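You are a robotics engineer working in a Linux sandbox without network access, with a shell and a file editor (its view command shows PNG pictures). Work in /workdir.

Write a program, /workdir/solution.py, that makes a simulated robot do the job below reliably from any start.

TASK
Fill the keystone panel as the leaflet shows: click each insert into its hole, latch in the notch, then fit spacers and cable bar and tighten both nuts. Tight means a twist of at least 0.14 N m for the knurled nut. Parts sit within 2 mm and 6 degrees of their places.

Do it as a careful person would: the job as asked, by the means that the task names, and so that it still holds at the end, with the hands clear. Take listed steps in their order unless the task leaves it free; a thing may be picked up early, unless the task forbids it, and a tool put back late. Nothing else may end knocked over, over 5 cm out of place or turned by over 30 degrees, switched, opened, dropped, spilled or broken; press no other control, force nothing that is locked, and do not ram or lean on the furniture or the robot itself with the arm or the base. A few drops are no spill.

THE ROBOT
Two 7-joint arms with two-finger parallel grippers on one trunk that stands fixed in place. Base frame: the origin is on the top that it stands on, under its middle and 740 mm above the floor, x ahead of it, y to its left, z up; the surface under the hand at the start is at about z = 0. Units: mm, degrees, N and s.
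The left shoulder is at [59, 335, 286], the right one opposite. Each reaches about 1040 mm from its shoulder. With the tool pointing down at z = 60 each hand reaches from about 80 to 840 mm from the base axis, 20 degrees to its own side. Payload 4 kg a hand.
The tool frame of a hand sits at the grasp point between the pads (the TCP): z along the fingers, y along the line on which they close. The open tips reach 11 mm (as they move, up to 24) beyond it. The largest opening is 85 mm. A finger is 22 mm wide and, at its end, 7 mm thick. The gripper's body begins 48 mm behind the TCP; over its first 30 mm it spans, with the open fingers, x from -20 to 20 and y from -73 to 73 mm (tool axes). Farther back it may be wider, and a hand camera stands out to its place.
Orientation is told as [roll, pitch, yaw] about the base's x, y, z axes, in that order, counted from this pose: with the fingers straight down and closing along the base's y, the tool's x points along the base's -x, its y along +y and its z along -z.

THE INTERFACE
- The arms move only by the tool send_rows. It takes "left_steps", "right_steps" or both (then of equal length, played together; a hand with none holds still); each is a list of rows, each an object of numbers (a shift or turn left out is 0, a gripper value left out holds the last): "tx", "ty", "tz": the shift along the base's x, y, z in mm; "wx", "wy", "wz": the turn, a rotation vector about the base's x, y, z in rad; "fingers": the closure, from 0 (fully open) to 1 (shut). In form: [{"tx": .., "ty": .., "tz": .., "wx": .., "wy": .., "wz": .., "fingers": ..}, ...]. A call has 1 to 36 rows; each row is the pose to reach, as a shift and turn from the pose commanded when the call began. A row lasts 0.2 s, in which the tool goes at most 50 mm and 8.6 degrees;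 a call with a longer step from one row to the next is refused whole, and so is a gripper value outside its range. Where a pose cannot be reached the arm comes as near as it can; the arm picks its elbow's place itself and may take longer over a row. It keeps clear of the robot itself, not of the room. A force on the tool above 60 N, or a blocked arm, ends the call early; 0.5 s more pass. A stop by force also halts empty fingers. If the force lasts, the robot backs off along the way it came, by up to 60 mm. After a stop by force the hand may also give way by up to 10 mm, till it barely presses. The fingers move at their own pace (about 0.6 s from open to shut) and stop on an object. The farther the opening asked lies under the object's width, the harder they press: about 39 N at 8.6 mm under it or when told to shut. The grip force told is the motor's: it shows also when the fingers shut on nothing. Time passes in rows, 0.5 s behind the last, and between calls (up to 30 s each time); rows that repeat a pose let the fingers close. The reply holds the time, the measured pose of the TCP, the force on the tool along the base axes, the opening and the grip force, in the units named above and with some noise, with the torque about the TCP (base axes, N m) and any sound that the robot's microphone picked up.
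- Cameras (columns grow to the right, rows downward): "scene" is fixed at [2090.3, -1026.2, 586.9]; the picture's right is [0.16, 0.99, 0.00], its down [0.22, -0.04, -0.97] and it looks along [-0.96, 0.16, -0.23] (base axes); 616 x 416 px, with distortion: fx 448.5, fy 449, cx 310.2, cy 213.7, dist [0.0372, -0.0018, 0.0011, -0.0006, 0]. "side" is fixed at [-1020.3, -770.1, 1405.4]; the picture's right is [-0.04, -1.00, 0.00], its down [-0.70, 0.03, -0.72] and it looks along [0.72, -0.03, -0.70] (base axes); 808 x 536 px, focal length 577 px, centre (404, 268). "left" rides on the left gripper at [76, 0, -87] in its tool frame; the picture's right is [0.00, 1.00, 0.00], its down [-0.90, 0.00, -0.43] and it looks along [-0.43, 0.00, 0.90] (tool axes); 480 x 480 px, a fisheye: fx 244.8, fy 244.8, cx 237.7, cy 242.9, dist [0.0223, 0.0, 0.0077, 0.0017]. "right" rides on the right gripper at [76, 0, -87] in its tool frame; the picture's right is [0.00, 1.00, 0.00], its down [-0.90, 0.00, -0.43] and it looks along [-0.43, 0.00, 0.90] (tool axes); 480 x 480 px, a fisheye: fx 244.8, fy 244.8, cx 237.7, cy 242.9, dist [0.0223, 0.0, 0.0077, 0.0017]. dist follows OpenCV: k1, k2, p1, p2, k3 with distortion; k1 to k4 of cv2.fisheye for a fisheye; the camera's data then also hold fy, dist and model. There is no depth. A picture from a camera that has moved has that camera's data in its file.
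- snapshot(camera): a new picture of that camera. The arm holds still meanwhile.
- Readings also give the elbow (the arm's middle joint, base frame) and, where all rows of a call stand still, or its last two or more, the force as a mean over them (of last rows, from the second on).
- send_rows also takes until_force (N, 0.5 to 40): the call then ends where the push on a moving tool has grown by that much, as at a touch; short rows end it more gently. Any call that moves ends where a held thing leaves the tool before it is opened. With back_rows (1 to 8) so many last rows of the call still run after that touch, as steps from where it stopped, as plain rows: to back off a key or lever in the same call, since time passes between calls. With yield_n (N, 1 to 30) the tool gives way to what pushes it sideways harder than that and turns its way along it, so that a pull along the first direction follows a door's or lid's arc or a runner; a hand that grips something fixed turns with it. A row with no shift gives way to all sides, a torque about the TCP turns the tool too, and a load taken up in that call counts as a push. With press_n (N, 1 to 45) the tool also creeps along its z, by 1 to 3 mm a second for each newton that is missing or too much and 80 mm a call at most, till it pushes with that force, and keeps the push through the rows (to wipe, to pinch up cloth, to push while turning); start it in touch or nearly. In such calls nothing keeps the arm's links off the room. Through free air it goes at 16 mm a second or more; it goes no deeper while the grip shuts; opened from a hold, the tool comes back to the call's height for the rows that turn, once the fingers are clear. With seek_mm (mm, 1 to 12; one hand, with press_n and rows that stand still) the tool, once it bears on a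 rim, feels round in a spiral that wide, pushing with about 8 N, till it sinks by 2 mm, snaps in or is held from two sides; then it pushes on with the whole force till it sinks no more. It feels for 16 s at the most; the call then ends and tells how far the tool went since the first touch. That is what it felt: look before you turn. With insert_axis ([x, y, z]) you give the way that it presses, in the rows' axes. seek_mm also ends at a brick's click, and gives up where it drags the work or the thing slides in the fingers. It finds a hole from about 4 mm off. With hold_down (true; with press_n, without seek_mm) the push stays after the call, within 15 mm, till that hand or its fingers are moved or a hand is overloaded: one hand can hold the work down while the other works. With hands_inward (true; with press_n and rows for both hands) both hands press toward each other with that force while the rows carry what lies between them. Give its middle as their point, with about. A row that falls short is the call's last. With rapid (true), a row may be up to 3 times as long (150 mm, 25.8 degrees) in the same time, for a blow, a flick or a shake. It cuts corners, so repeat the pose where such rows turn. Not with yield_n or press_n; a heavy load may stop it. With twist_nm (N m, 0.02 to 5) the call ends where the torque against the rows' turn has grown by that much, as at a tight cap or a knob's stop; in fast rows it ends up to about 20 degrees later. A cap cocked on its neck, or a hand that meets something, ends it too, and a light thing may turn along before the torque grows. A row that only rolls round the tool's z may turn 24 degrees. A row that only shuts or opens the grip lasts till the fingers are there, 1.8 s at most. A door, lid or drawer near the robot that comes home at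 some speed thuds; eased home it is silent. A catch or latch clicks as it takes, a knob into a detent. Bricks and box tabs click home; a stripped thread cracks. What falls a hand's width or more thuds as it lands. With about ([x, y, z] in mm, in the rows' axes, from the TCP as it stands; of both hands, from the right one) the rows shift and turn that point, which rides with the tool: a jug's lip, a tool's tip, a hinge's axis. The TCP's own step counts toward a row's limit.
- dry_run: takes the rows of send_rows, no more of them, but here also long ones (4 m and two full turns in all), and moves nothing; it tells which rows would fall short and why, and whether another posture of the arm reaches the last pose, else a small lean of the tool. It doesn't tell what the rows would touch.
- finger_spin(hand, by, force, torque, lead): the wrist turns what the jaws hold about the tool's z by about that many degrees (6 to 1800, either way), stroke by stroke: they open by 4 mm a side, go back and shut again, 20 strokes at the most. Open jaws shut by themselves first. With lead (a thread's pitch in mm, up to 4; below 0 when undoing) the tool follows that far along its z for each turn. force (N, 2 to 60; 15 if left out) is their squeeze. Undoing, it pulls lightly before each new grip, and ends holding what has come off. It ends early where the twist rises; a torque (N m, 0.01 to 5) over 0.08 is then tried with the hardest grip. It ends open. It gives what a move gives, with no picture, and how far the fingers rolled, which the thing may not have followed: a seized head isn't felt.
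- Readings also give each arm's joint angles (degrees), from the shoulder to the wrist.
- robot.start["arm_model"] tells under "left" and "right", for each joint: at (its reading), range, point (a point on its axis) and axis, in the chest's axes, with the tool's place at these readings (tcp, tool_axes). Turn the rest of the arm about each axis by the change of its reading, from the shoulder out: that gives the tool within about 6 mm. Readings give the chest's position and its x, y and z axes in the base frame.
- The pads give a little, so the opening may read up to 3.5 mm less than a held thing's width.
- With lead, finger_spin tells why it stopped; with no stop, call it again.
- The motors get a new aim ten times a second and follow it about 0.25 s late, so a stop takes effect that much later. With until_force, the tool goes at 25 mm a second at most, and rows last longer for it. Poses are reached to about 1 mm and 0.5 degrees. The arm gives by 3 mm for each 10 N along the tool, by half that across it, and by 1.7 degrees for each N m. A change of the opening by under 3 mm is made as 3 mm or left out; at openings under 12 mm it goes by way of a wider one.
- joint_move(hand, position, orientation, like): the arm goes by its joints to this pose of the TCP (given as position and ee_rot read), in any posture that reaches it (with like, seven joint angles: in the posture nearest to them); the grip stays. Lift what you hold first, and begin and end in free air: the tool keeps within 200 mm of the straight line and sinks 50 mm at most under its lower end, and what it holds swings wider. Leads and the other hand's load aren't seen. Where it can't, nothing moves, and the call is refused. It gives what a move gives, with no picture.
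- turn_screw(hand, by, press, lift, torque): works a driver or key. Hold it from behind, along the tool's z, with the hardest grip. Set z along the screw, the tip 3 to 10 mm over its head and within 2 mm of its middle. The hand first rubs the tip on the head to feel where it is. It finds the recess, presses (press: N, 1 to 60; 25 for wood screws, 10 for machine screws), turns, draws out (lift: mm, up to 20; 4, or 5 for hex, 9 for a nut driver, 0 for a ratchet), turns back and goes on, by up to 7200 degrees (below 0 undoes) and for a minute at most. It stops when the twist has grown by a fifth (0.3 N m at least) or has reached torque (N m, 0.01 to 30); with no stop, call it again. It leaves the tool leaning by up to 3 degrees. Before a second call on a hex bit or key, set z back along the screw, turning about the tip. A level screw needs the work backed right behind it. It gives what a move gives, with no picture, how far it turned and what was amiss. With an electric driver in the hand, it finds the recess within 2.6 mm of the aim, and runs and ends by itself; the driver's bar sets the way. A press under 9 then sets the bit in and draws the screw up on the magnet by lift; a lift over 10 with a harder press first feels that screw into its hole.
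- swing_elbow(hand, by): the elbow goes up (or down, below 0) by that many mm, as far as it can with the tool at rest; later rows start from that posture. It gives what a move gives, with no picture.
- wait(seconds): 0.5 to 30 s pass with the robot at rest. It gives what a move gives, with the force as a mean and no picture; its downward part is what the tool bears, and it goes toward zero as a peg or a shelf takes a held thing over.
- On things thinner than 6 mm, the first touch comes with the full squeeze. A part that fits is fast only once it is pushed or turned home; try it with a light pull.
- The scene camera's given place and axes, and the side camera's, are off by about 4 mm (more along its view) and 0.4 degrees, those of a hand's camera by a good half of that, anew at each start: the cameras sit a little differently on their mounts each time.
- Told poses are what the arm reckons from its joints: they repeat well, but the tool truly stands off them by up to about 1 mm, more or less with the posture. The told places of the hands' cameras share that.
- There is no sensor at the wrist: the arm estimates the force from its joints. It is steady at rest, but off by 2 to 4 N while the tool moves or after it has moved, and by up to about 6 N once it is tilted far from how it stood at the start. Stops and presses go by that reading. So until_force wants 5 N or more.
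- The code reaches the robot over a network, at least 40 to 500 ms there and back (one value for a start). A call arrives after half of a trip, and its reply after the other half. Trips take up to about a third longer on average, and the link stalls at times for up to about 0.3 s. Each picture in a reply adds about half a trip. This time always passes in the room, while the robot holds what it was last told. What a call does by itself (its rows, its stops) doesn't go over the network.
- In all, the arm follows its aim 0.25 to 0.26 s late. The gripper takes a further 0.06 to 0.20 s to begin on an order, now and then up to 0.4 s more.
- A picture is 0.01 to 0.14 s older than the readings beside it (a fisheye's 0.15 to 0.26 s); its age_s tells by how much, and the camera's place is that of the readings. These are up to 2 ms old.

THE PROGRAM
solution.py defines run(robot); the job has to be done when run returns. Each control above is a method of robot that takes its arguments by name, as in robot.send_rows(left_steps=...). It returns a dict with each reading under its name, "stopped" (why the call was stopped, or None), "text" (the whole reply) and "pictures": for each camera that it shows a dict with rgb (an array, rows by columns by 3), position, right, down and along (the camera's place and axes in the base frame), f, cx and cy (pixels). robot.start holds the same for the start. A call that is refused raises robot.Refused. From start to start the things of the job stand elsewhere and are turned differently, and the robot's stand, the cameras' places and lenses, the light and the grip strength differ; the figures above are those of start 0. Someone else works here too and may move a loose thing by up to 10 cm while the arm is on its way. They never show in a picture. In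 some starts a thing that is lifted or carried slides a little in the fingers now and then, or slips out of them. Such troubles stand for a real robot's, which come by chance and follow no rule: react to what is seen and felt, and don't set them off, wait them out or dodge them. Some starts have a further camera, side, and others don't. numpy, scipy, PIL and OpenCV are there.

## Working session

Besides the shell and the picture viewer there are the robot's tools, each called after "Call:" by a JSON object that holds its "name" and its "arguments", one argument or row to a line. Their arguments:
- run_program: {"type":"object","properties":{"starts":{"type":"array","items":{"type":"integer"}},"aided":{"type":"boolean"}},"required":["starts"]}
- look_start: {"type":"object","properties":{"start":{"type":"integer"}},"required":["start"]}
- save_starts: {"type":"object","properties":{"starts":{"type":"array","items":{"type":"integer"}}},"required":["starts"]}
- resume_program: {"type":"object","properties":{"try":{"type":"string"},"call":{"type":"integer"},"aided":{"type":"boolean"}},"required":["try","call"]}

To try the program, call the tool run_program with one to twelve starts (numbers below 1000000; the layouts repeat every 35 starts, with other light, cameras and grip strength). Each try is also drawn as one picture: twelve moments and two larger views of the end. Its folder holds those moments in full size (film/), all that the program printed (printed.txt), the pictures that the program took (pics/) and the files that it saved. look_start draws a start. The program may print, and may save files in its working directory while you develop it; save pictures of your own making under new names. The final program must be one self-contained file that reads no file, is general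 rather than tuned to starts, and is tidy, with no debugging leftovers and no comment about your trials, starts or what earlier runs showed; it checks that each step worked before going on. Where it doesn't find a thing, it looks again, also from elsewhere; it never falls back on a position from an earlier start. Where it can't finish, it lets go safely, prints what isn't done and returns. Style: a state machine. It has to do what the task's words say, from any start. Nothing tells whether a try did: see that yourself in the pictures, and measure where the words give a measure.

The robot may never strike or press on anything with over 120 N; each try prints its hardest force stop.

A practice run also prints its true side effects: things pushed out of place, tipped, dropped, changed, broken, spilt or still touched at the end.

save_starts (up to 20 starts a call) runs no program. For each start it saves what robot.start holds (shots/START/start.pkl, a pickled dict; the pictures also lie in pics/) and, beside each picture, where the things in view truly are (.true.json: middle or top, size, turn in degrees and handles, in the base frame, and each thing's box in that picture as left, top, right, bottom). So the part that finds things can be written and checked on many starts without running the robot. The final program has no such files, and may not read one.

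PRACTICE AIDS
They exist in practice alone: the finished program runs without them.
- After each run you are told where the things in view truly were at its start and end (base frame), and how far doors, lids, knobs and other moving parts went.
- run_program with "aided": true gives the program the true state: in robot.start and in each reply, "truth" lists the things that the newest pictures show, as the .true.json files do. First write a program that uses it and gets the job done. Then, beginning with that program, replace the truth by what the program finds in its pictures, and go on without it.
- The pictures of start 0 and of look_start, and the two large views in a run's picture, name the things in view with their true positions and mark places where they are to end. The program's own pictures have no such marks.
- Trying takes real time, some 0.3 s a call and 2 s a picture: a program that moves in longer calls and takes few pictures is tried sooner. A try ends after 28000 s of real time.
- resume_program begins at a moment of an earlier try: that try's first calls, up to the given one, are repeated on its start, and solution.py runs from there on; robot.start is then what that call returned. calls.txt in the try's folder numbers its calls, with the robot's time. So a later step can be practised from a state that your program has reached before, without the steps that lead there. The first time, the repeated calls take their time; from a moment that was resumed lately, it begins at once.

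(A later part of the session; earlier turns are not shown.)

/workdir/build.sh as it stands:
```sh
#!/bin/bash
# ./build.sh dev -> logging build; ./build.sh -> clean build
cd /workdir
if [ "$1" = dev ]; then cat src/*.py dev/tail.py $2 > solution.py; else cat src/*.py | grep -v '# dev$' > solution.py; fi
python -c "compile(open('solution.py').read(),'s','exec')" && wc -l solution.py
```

```bash
cd /workdir; cat src/40_arm.py
```

```text
# ---------------------------------------------------------------- the arms

FINGERS_DOWN = np.diag([-1.0, 1.0, -1.0])
UPPER_ARM, FOREARM, HAND_LENGTH = 421.0, 314.0, 309.0
GIVE = 0.3      # mm that the arm yields for each N along the tool
SHOULDERS = {"right": np.array([59.0, -335.0, 286.0]), "left": np.array([59.0, 335.0, 286.0])}
MIRROR = {"right": 1, "left": -1}       # the sense in which the rolling joints count
PARKING = {"right": -70, "left": 45}    # bearings from the shoulders
TRAVEL_HEIGHTS = (0, 85, 105, 125, 150, 190, 250, 330)
HAND_BODY = [Box((-38, 38), (-38, 38), (-260, -90)), Box((-48, 48), (-48, 48), (-355, -260)),
             Box((-60, -35), (-25, 25), (-125, -80)), Box((62, 101), (-17, 17), (-122, -84)),
             Box((30, 86), (-47, 47), (-168, -140))]
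HAND_BODY_SKIN = np.vstack([box.skin(max(13, box.half.min() * 0.7)) for box in HAND_BODY])


class Trouble(Exception):
    """A step did not go as planned."""


def tool_axes(stances):
    yaw, tilt = np.radians(stances[..., 3]), np.radians(stances[..., 4])
    ahead = np.stack([-np.cos(yaw), -np.sin(yaw), 0 * yaw], -1)
    across = np.stack([-np.sin(yaw), np.cos(yaw), 0 * yaw], -1)
    cos, sin = np.cos(tilt)[..., None], np.sin(tilt)[..., None]
    return np.stack([cos * ahead + sin * UP, across, sin * ahead - cos * UP], -1)


def tool_pose(stance):
    return Pose(tool_axes(stance), stance[:3])


def stance_of(tool):
    return np.r_[tool.p, heading(tool.R[:, 1]) - 90, np.degrees(np.arctan2(tool.R[2, 0], -tool.R[2, 2]))]


def stances_with(point, places, yaws, tilts):
    """The stances that bring a point of the tool frame to the places."""
    yaws, tilts, _ = np.broadcast_arrays(yaws, tilts, np.asarray(places)[..., 0])
    stances = np.stack([0 * yaws] * 3 + [yaws, tilts], -1).astype(float)
    stances[..., :3] = places - tool_axes(stances) @ point
    return stances


def raised(stance, by):
    return stance + np.multiply.outer(by, [0, 0, 1, 0, 0])


def wrist_of(side, stances):
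    """The wrist's place, counted from the shoulder."""
    return stances[..., :3] - HAND_LENGTH * tool_axes(stances)[..., 2] - SHOULDERS[side]


def winding(side, stances):
    """How far the hand is turned from having its camera on the side away from the shoulder."""
    return wrap(stances[..., 3] - heading(wrist_of(side, stances)) - 180)


class Posture:
    """How an arm stands at some stances with its elbow up."""

    def __init__(self, side, stances):
        self.wrist, axes = wrist_of(side, stances), tool_axes(stances)
        self.length = np.linalg.norm(self.wrist, axis=-1)
        outward = unit(self.wrist * [1, 1, 0])
        slope = np.arcsin(self.wrist[..., 2] / self.length) + np.arccos(
            np.clip((UPPER_ARM ** 2 + self.length ** 2 - FOREARM ** 2) / (2 * UPPER_ARM * self.length), -1, 1))
        self.lean = 90 - np.degrees(slope)
        self.elbow = UPPER_ARM * (np.cos(slope)[..., None] * outward + np.sin(slope)[..., None] * UP)
        self.forearm = unit(self.wrist - self.elbow)
        self.bend, hinge = angle_between(self.forearm, axes[..., 2]), np.cross(self.forearm, axes[..., 2])
        self.forearm_roll = angle_between(hinge, np.cross(UP, outward))
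        self.hand_roll = np.maximum(angle_between(hinge, -axes[..., 1]), np.abs(winding(side, stances)))

    def passable(self, least_lean):
        return (self.length > 258) & (self.length < 722) & (self.lean > least_lean) \
            & (self.bend > 10) & (self.bend < 115)


def strain(side, stances):
    """How awkward the stances are: 0 when easy, infinite when out of reach."""
    arm, total = Posture(side, stances), 0.0
    inward = heading(arm.wrist) * MIRROR[side]
    for value, easy, limit in ((arm.length, 640, 718), (arm.length, 340, 266), (arm.lean, 16, 5), (arm.bend, 90, 112),
                               (arm.bend, 40, 16), (arm.forearm_roll, 60, 120), (arm.hand_roll, 120, 181),
                               (inward, 76, 88), (inward, -100, -150)):
        share = np.maximum((value - easy) / (limit - easy), 0)
        total = total + np.where(share > 1, np.inf, 2 * share ** 2)
    return total


class Hand:
    """Points on a hand with a given opening and load, each with the margin that it needs."""

    def __init__(self, side, gap, load=()):
        spacings, margins = np.repeat([[4, 6, 9, 14], [0, 0.5, 3, 6]], 2, axis=1)
        fingers = zip(finger_boxes(gap, tip_length(gap - 16)), spacings, margins)
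        knuckles = np.interp(gap, (0, OPEN_GAP), (63, 75))
        groups = [(HAND_BODY_SKIN, 8.0), (Box((-20, 20), (-knuckles, knuckles), (-100, -48)).skin(14), 6.0)] \
            + [(box.skin(6), 0.0) for box in load] \
            + [(box.skin(spacing), margin) for box, spacing, margin in fingers]
        self.side, self.points = side, np.vstack([points for points, _ in groups])
        self.margins = np.concatenate([np.full(len(points), margin) for points, margin in groups])

    def clearance(self, room, stances, thinning=1):
        """How far the hand and the forearm stay from the room at each stance, beyond their margins."""
        stances = np.atleast_2d(stances)
        points = self.points[::thinning] @ tool_axes(stances).transpose(0, 2, 1) + stances[:, None, :3]
        arm = Posture(self.side, stances)
        forearm = SHOULDERS[self.side] + arm.wrist - np.multiply.outer([60, 130, 200], arm.forearm)
        return np.minimum((room.distance(points) - self.margins[::thinning]).min(1),
                          room.distance(forearm, 90).min(0) - 60)


def subdivided(stances, shift, angle):
    """The way through the stances in steps of at most that shift and angle, without its start."""
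    steps = []
    for a, b in zip(stances, stances[1:]):
        size = max(np.linalg.norm((b - a)[:3]) / shift, np.linalg.norm((b - a)[3:]) / angle)
        if size > 1e-6:
            steps.extend(np.linspace(a, b, int(np.ceil(size)) + 1)[1:])
    return np.array(steps or [stances[-1]])


def unwound(stances):
    """The same stances, with no jump of a whole turn from one to the next."""
    stances = np.vstack(stances)
    stances[:, 3] = np.unwrap(stances[:, 3], period=360)
    return stances


def courses(side, start, goal, radii):
    """Yields courses between two stances: the straight one, then arcs round the shoulder."""
    share = np.linspace(0, 1, 11)
    straight, hump = start + share[:, None] * (goal - start), np.minimum(1.6 * np.sin(np.pi * share), 1)
    yield straight
    ends = wrist_of(side, straight[[0, -1]])
    bearing = np.radians(np.interp(share, (0, 1), heading(ends)))
    radius = np.interp(share, (0, 1), np.hypot(ends[:, 0], ends[:, 1]))
    for middle_radius, middle_tilt in itertools.product((radius, *radii), (straight[:, 4], 0)):
        arc = straight.copy()
        arc[:, 4] += hump * (middle_tilt - arc[:, 4])
        arc[:, :2] += (radius + hump * (middle_radius - radius))[:, None] * np.c_[np.cos(bearing), np.sin(bearing)] \
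            - wrist_of(side, arc)[:, :2]
        yield arc


def doorway(hand, room, stance, needed):
    """The stance itself if the hand can rise freely from it, else one beside it from which it can."""
    def headroom(stance):
        return hand.clearance(room, raised(stance, np.array([50, 85, 120]))).min()
    if headroom(stance) > 9:
        return stance
    asides = [stance + np.r_[turn(z=bearing) @ [50, 0, 15], 0, 0] for bearing in range(0, 360, 30)]
    asides = [aside for aside in asides if Posture(hand.side, aside).passable(2)
              and hand.clearance(room, subdivided([stance, aside], 10, 5)).min() > needed]
    return max(asides, key=headroom, default=stance)


def ways(hand, room, start, goal, wound):
    """Yields clear ways up, across and down between two stances, the lowest first. None winds past the wrist's stop."""
    side, goal = hand.side, goal.copy()
    goal[3] = start[3] + winding(side, goal) - wound + heading(wrist_of(side, goal)) - heading(wrist_of(side, start))
    needed = min(8.0, hand.clearance(room, [start, goal]).min() - 0.5)
    first, last = (doorway(hand, room, stance, needed) for stance in (start, goal))
    from_awkward = not Posture(side, start).passable(2)
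    for least_lean, radii in ((2, (290, 380, 480)), (-25, (230, 190))):
        for height, course in itertools.product(TRAVEL_HEIGHTS, courses(side, first, last, radii)):
            course = raised(course, np.maximum(height - course[:, 2], 0))
            way = subdivided([start, first, *course, last, goal], 12, 5)
            if Posture(side, way[from_awkward * len(way) // 2:]).passable(least_lean).all() \
                    and hand.clearance(room, course, 5).min() > 8 \
                    and hand.clearance(room, subdivided(course, 12, 5)).min() > 8 \
                    and hand.clearance(room, way).min() > needed:
                yield way


def polar(side, stance, wound):
    """A stance as the wrist's bearing, radius and height from the shoulder, the winding and the tilt."""
    wrist = wrist_of(side, stance)
    return np.array([heading(wrist), np.hypot(*wrist[:2]), wrist[2], wound, stance[4]])


def from_polar(side, nodes):
    bearing, radius, height, wound, tilt = nodes.T
    wrists = np.c_[radius * np.cos(np.radians(bearing)), radius * np.sin(np.radians(bearing)), height]
    return stances_with(-HAND_LENGTH * UP, SHOULDERS[side] + wrists, bearing + 180 + wound, tilt)


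def detours(hand, room, start, goal, wound, seed=0):
    """Yields clear ways between two stances over a map of places round the shoulder, the shortest first."""
    side, needed = hand.side, min(8.0, hand.clearance(room, [start, goal]).min() - 0.5)
    ends = np.array([polar(side, start, wound), polar(side, goal, winding(side, goal))])
    random, spans = np.random.default_rng(seed), np.vstack([ends, ends * [1, 1, 1, 0.5, 0]])
    nodes = random.uniform(spans.min(0) - [15, 0, 0, 25, 10], spans.max(0) + [15, 0, 0, 25, 10], (500, 5))
    nodes[:, 1:3] = random.uniform((180, 60), (660, 450), (500, 2))
    nodes = np.vstack([ends + [0, 0, 40, 0, 0], ends + [0, -60, 60, 0, 0], ends + [0, 0, 90, 0, 0], nodes])
    stances = from_polar(side, nodes)
    free = Posture(side, stances).passable(-25) & (hand.clearance(room, stances, 3) > 16)
    nodes = np.vstack([ends, nodes[free][:90]])
    steps = np.abs(nodes[:, None] - nodes) / [1.2, 12, 12, 5, 2.5]
    ease = 1 + np.minimum(strain(side, from_polar(side, nodes)), 4) / 2
    lengths = (np.linalg.norm(steps, axis=-1) + 4) * (ease[:, None] + ease)

    def stretch(a, b):
        return from_polar(side, np.linspace(nodes[a], nodes[b], int(steps[a, b].max()) + 2))

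    @cache
    def is_clear(a, b):
        way = stretch(a, b)
        away = np.linalg.norm(way[:, None, :3] - [start[:3], goal[:3]], axis=-1).min(1)
        margins = np.minimum(needed + away / 8, 12)
        return np.all(Posture(side, way).passable(-25) | (away < 80)) \
            and all(np.all(hand.clearance(room, way, thinning) > margins) for thinning in (7, 1))

    for _ in range(300):
        path, onward = [0], dijkstra(lengths, indices=1, return_predecessors=True)[1]
        while path[-1] != 1:
            if onward[path[-1]] < 0:
                return
            path.append(onward[path[-1]])
        edges = list(zip(path, path[1:]))
        blocked = next((edge for edge in edges if not is_clear(*sorted(edge))), None)
        if blocked is None:
            yield np.vstack([stretch(*edge) for edge in edges])
            blocked = max(edges, key=lambda edge: lengths[edge])
        lengths[blocked] = lengths[blocked[::-1]] = np.inf


class Arm:
    """One arm with its gripper and camera."""

    def __init__(self, robot, side):
        self.robot, self.side, self.reply = robot, side, robot.start
        self.mount, self.load, self.sounds = CAMERA_MOUNT, [], ""
        self.panel = None       # the panel's pose as this arm reckons it, once its camera is calibrated
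        self.camera_offset = told_camera(robot.start["pictures"][side]).p - self.tool(CAMERA_MOUNT.p)

    def reading(self, name):
        return np.asarray(self.reply[f"{self.side}_{name}"], float)

    @property
    def tool(self):
        return Pose(turn(*self.reading("ee_rot")) @ FINGERS_DOWN, self.reading("position"))

    @property
    def stance(self):
        return stance_of(self.tool)

    @property
    def gap(self):
        return float(self.reading("finger_gap"))

    @property
    def push(self):
        return float(self.reading("ft_force")[2])

    @property
    def hand(self):
        return Hand(self.side, self.gap, self.load)

    @property
    def wound(self):
        """The present winding; the joints tell on which side of half a turn it lies."""
        joints = self.reading("joint angles")
        rolled = (joints[4] + joints[6]) * MIRROR[self.side]
        return rolled + wrap(winding(self.side, self.stance) - rolled)

    @property
    def twisted(self):
        """Whether the shoulder or the wrist has flipped over."""
        joints, bearing = self.reading("joint angles"), heading(wrist_of(self.side, self.stance))
        return abs(wrap(joints[0] - bearing * MIRROR[self.side])) > 75 or joints[5] < 0

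    def look(self):
        picture = self.robot.snapshot(camera=self.side)["pictures"][self.side]
        tool = told_camera(picture) @ CAMERA_MOUNT.inverse
        return View(picture, Pose(tool.R, tool.p - self.camera_offset), self.mount, self.gap)

    def rows(self, stances):
        tool = self.tool
        turns = Rotation.from_matrix(tool_axes(stances) @ tool.R.T).as_rotvec()
        for last, this in zip(turns, turns[1:]):
            axis = unit(this)
            this += axis * 2 * np.pi * np.round((last - this) @ axis / (2 * np.pi))
        return [dict(zip(("tx", "ty", "tz", "wx", "wy", "wz"), map(float, row)))
                for row in np.hstack([stances[:, :3] - tool.p, turns])]

    def note(self, reply):
        """Keeps a reply and tells why its call was stopped, if it was."""
        self.reply = reply
        self.sounds += str(reply.get("heard") or "")
        return reply["stopped"]

    def send(self, rows, **options):
        return self.note(self.robot.send_rows(**{f"{self.side}_steps": rows}, **options))

    def set_gap(self, gap):
        self.send([{"fingers": float(np.clip(1 - gap / OPEN_GAP, 0, 1))}])

    def reaches(self, way):
        """Asks the robot whether the arm can follow the way from where it is."""
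        way = subdivided(unwound([self.stance, way]), 120, 20)
        way = way[np.unique(np.linspace(len(way) - 1, 0, 36).round().astype(int))]
        try:
            text = self.robot.dry_run(**{f"{self.side}_steps": self.rows(way)})["text"]
        except self.robot.Refused as refusal:  # dev
            log('dry run refused', refusal)  # dev
            return False  # dev
        except self.robot.Refused:
            return False
        if "short" in text: log('dry', self.side, way[-1].round(), self.reading("joint angles"), text[:260])  # dev
        return "short" not in text

    def way_to(self, goal, room, onward=(), gap=None, maps=1):
        """A clear way to the stance that the arm can follow, along with what comes after it, or None."""
        task = Hand(self.side, self.gap if gap is None else gap, self.load), room, self.stance, goal, self.wound
        sources = [ways(*task)] + [detours(*task, seed) for seed in range(maps)]
        options = (way for source in sources for way in itertools.islice(source, 2))
        return next((way for way in options if self.reaches(np.vstack([way, *onward]))), None)

    def follow(self, way, room):
        """Goes along a way through free air, the slower the nearer things are, and comes to rest at its end."""
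        points = unwound([self.stance, way])
        steps = np.diff(points, axis=0)
        pace = np.clip(self.hand.clearance(room, way, 3) / 20, 0.35, 0.7 if self.load else 1.0)
        effort = np.r_[0, np.cumsum(np.maximum(np.linalg.norm(steps[:, :3], axis=1) / 40,
                                               np.linalg.norm(steps[:, 3:], axis=1) / 7.5) / pace + 1e-9)]
        marks = np.linspace(0, effort[-1], int(np.ceil(effort[-1])) + 1)
        stances = np.column_stack([np.interp(marks, effort, column) for column in points.T])
        for part in np.array_split(np.arange(1, len(marks)), int(np.ceil(len(marks) / 21))):
            if self.send(self.rows(stances[[part[0] - 1, *part, part[-1]]])):
                raise Trouble(f"the {self.side} arm was stopped: {self.reply['stopped']}")
            lag = np.linalg.norm(self.tool.p - stances[part[-1], :3]), self.tool.angle_to(tool_pose(stances[part[-1]]))
            if lag[0] > 2 or lag[1] > 1: log('lag', np.round(lag, 1), self.reading("joint angles"), self.reply['text'][-200:].replace(chr(10), ' '))  # dev
            if lag[0] > 5 or lag[1] > 3:
                raise Trouble(f"the {self.side} arm fell short of its aim")
            self.raise_elbow()
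            if part[-1] < len(marks) - 1 and not self.reaches(stances[part[-1]:]):
                raise Trouble(f"the {self.side} arm cannot go on")

    def raise_elbow(self):
        """Swings the elbow back up where the arm has let it drift aside."""
        sag = Posture(self.side, self.stance).elbow[2] + SHOULDERS[self.side][2] - self.reading("elbow")[2]
        if sag > 30:
            before = self.reading("joint angles")  # dev
            self.note(self.robot.swing_elbow(hand=self.side, by=float(min(sag, 400))))
            log('elbow', round(sag), before.round(), self.reading("joint angles").round(), self.reply['stopped'])  # dev

    def go(self, goal, room):
        way = self.way_to(goal, room, maps=6)
        if way is None:
            raise Trouble(f"the {self.side} arm has no clear way")
        self.follow(way, room)

    def slide(self, goal, step=8.0, **options):
        """Goes straight to a stance nearby and tells why it was stopped, if it was."""
        line = unwound([self.stance, goal])
        step = max(step, np.linalg.norm((line[1] - line[0])[:3]) / 35)
        return self.send(self.rows(subdivided(line, step, 4)), **options)

    def lower(self, goal, force=9.0):
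        """Goes down to a stance unless it meets something, and tells how far above it the tool stays."""
        idle_push = self.push
        for height, step in ((4, 5), (0, 1.5)):
            while (before := self.stance[2]) > goal[2] + height + 1:
                if not self.slide(raised(goal, height), step, until_force=force):
                    break
                if before - self.stance[2] < 2 or self.push - idle_push > force / 2:
                    return self.stance[2] - goal[2]
        return self.stance[2] - goal[2]

    def lift(self, by):
        if self.slide(raised(self.stance, by)):
            raise Trouble(f"the {self.side} arm was stopped as it rose: {self.reply['stopped']}")

    def ease(self, idle_push):
        """Takes back the tool's push."""
        for _ in range(6):
            if self.push - idle_push > 5:
                self.send([{"tz": GIVE * (self.push - idle_push - 2)}])

    def aloft(self, bearing, height):
        """A stance at that bearing from the shoulder and that height over it, in which the arm is at ease."""
        place = SHOULDERS[self.side] + turn(z=bearing) @ [450, 0, height]
        return np.r_[place, bearing + 180 + np.clip(self.wound, -110, 110), 0]

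    def park(self, room):
        """Swings the arm out to its own side."""
        self.untwist(room)
        self.go(self.aloft(PARKING[self.side], 25), room)

    def untwist(self, room):
        if self.twisted:
            self.straighten(room)

    def straighten(self, room):
        """Goes by the joints, high above the table, into the posture with the elbow up."""
        way = self.way_to(self.aloft(np.clip(heading(wrist_of(self.side, self.stance)), -60, 60), 70), room)
        if way is None:
            self.lift(max(340 - self.stance[2], 10))
        else:
            self.follow(way, room)
        bearing = -15 * MIRROR[self.side]
        goal = self.aloft(bearing, 70)
        like = [-15, 25, 0, 75, 0, 80, winding(self.side, goal) * MIRROR[self.side]]
        if self.note(self.robot.joint_move(hand=self.side, position=goal[:3].tolist(),
                                           orientation=[0, 0, float(wrap(goal[3]))], like=list(map(float, like)))):
            raise Trouble(f"the {self.side} arm was stopped: {self.reply['stopped']}")
        log('straightened', self.reading("joint angles"))  # dev

    def look_at(self, target, room, screens, distance, slant=0.0, unlike=(), wound=None):
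        """Takes a picture of the target, or gives None.

        It is taken from about that distance and that angle to the vertical, from another side than the
        views that it is to be unlike, and with about that winding.
        """
        yaw, tilt, up, aside, far = grid(np.arange(0, 360, 15), (-25, -12, 0, 15, 30, 45), (-2, -16, -30),
                                         (-28, -14, 0, 14, 28), distance * np.array([0.85, 1, 1.2, 1.5, 2])).T
        sights = unit(np.column_stack([np.tan(np.radians(aside)), np.tan(np.radians(up)), np.ones(len(up))]))
        stances = stances_with(self.mount.p, target, yaw, tilt)
        backward = -np.einsum("nij,nj->ni", tool_axes(stances), sights @ self.mount.R.T)
        stances[:, :3] += backward * far[:, None]
        turning = np.abs(winding(self.side, stances) - (self.wound if wound is None else wound))
        cost = strain(self.side, stances) + ((angle_between(backward, UP) - slant) / 11) ** 2 \
            + 5 * np.abs(np.log(far / distance)) + (np.hypot(up, aside) / 50) ** 2 \
            + turning / (70 if wound is None else 20) + np.abs(tilt - self.stance[4]) / 70
        for view in unlike:
            cost += (np.maximum(50 - angle_between(backward, view.camera.p - target), 0) / 16) ** 2
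        cost += 30 * screens.hide(target + 5 * UP, target + backward * far[:, None])
        order, hand, failures = np.argsort(cost)[:np.isfinite(cost).sum()], self.hand, 0
        for batch in np.array_split(order, len(order) // 40 + 1) if len(order) else ():
            for stance in stances[batch][hand.clearance(room, stances[batch], 7) > 14]:
                way = self.way_to(stance, room)
                if way is not None:
                    self.follow(way, room)
                    return self.look()
                failures += 1
                if failures > 12:
                    return None
        return None
```

```bash
cd /workdir; cp -r src /tmp/src_040; ./build.sh dev; cat dev/tail.py; cat dev/brief.py; awk 'length>120 && !/# dev$/' src/*.py
```

```text
2235 solution.py


import time as _time
LEVEL = 1
_LOG = open('log.txt', 'w')
np.set_printoptions(precision=2, suppress=True, linewidth=220)
_JOB = [None]
_DETAIL = open('detail.txt', 'w')
def log(*a, level=1):
    print('   ', *a, file=_LOG, flush=True)
_print = print
def print(*a, **k):
    if 'file' not in k: _print('!!', *a, file=_LOG, flush=True)
    _print(*a, **k)
class Counted:
    def __init__(self, robot):
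        self.robot, self.calls, self.pics, self.truth, self.clock = robot, 0, 0, {}, 0
    def __getattr__(self, name):
        f = getattr(self.robot, name)
        if name in ('start', 'Refused'): return f
        def g(**k):
            self.calls += 1
            if self.calls > 2600: raise SystemError('too many calls')
            r = f(**k)
            if name not in ('dry_run', 'snapshot'):
                side = k.get('hand') or ('left' if 'left_steps' in k else 'right'); rows = k.get(side + '_steps') or [{}]
                _print(self.calls, name, side, len(rows), {a: round(b, 2) for a, b in rows[-1].items() if abs(b) > .02}, {a: b for a, b in k.items() if 'steps' not in a},
                       r[side + '_position'], r[side + '_ft_force'], r[side + '_finger_gap'], r['stopped'], r.get('heard') or '', file=_DETAIL, flush=True)
            self.clock = r.get('clock', self.clock)
            if name == 'snapshot':
                self.pics += 1
                t = r.get('truth'); self.truth = (t['things'] if isinstance(t, dict) else t) or []
            return r
        return g
def trace(job, state):
    r = job.robot
    print(f"{state.name} {job.part.kind.name if job.part else ''} call {r.calls} pic {r.pics} t {r.clock} cpu {_time.process_time():.0f} {job.arm.side} J{job.arm.reading('joint angles').round().astype(int)}", file=_LOG, flush=True)
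def true_one(job, p):
    ts = [t for t in job.robot.truth or [] if job.part.kind.name.split()[-1] in t['name'] and 'centre' in t]
    if not ts: return ''
    t = min(ts, key=lambda t: np.linalg.norm(t['centre'] - p))
    return f" err {(p - t['centre']).round(1)} true tilt {t.get('tilt')} yaw {t.get('yaw')}"
def sighting_text(job, s):
    m = s.pose(job.part.kind.middle)
    return f"{job.panel.inverse(m).round(1)} tilt {angle_between(s.pose.R[:, 2], UP):.0f} yaw {s.pose.yaw:.0f} e {s.edges:.2f} f {s.fill:.2f} lead {s.lead:.0f}" + true_one(job, m)
def move_text(m):
    return f"{m.side} out {m.outcome} pick {m.pick.round()} place {m.place.round()} w {m.width:.0f} o {m.opening:.0f} c {m.cost:.1f}"
def held_text(job, view, pose):
    h, old = view.tool.inverse @ pose, job.move.held
    return f"d {h.p - old.p} rot {np.degrees(Rotation.from_matrix(h.R @ old.R.T).as_rotvec())} e {np.array(edge_support([view], job.part.kind.shape, pose, job.screens(job.part)))}" + true_one(job, pose(job.part.kind.middle))
def run(robot):
    job = Job(Counted(robot))
    job.run()
    _print(f'calls {job.robot.calls} pics {job.robot.pics} t {job.robot.clock} cpu {_time.process_time():.0f}')
"""python dev/brief.py RUN : the unusual lines of each try's log"""
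import glob,sys,re,os
for d in sorted(glob.glob(f'/workdir/runs/{sys.argv[1]}*'),key=lambda s:int(s.split('start')[1])):
    L=open(d+'/log.txt').read().splitlines();s=int(d.split('start')[1]);state='';out=[];dry=0;n={}
    for i,l in enumerate(L):
        if l[:1].isupper(): state=l;n[l.split()[0]]=n.get(l.split()[0],0)+1
        w=l.split()
        if not w: continue
        if w[0]=='dry': dry+=1
        if l.startswith('!!') and 'is filled' not in l or w[0] in('sought','pressed','straightened'): out.append(f'  {i+1}: {" ".join(state.split()[:6])[:40]} | {l.strip()[:150]}')
    print(f'start {s} (layout {s%35}) {"OK" if any("is filled" in l for l in L) else "FAILED"} dry {dry} surveys {n.get("SURVEY")} picks {n.get("PICK")} changes {sum("change to" in l for l in L)} |',' '.join(state.split()[-20:]).split('call')[-1].split('J[')[0])
    print('\n'.join(out[:int(sys.argv[2]) if len(sys.argv)>2 else 8]),end='\n' if out else '')
```

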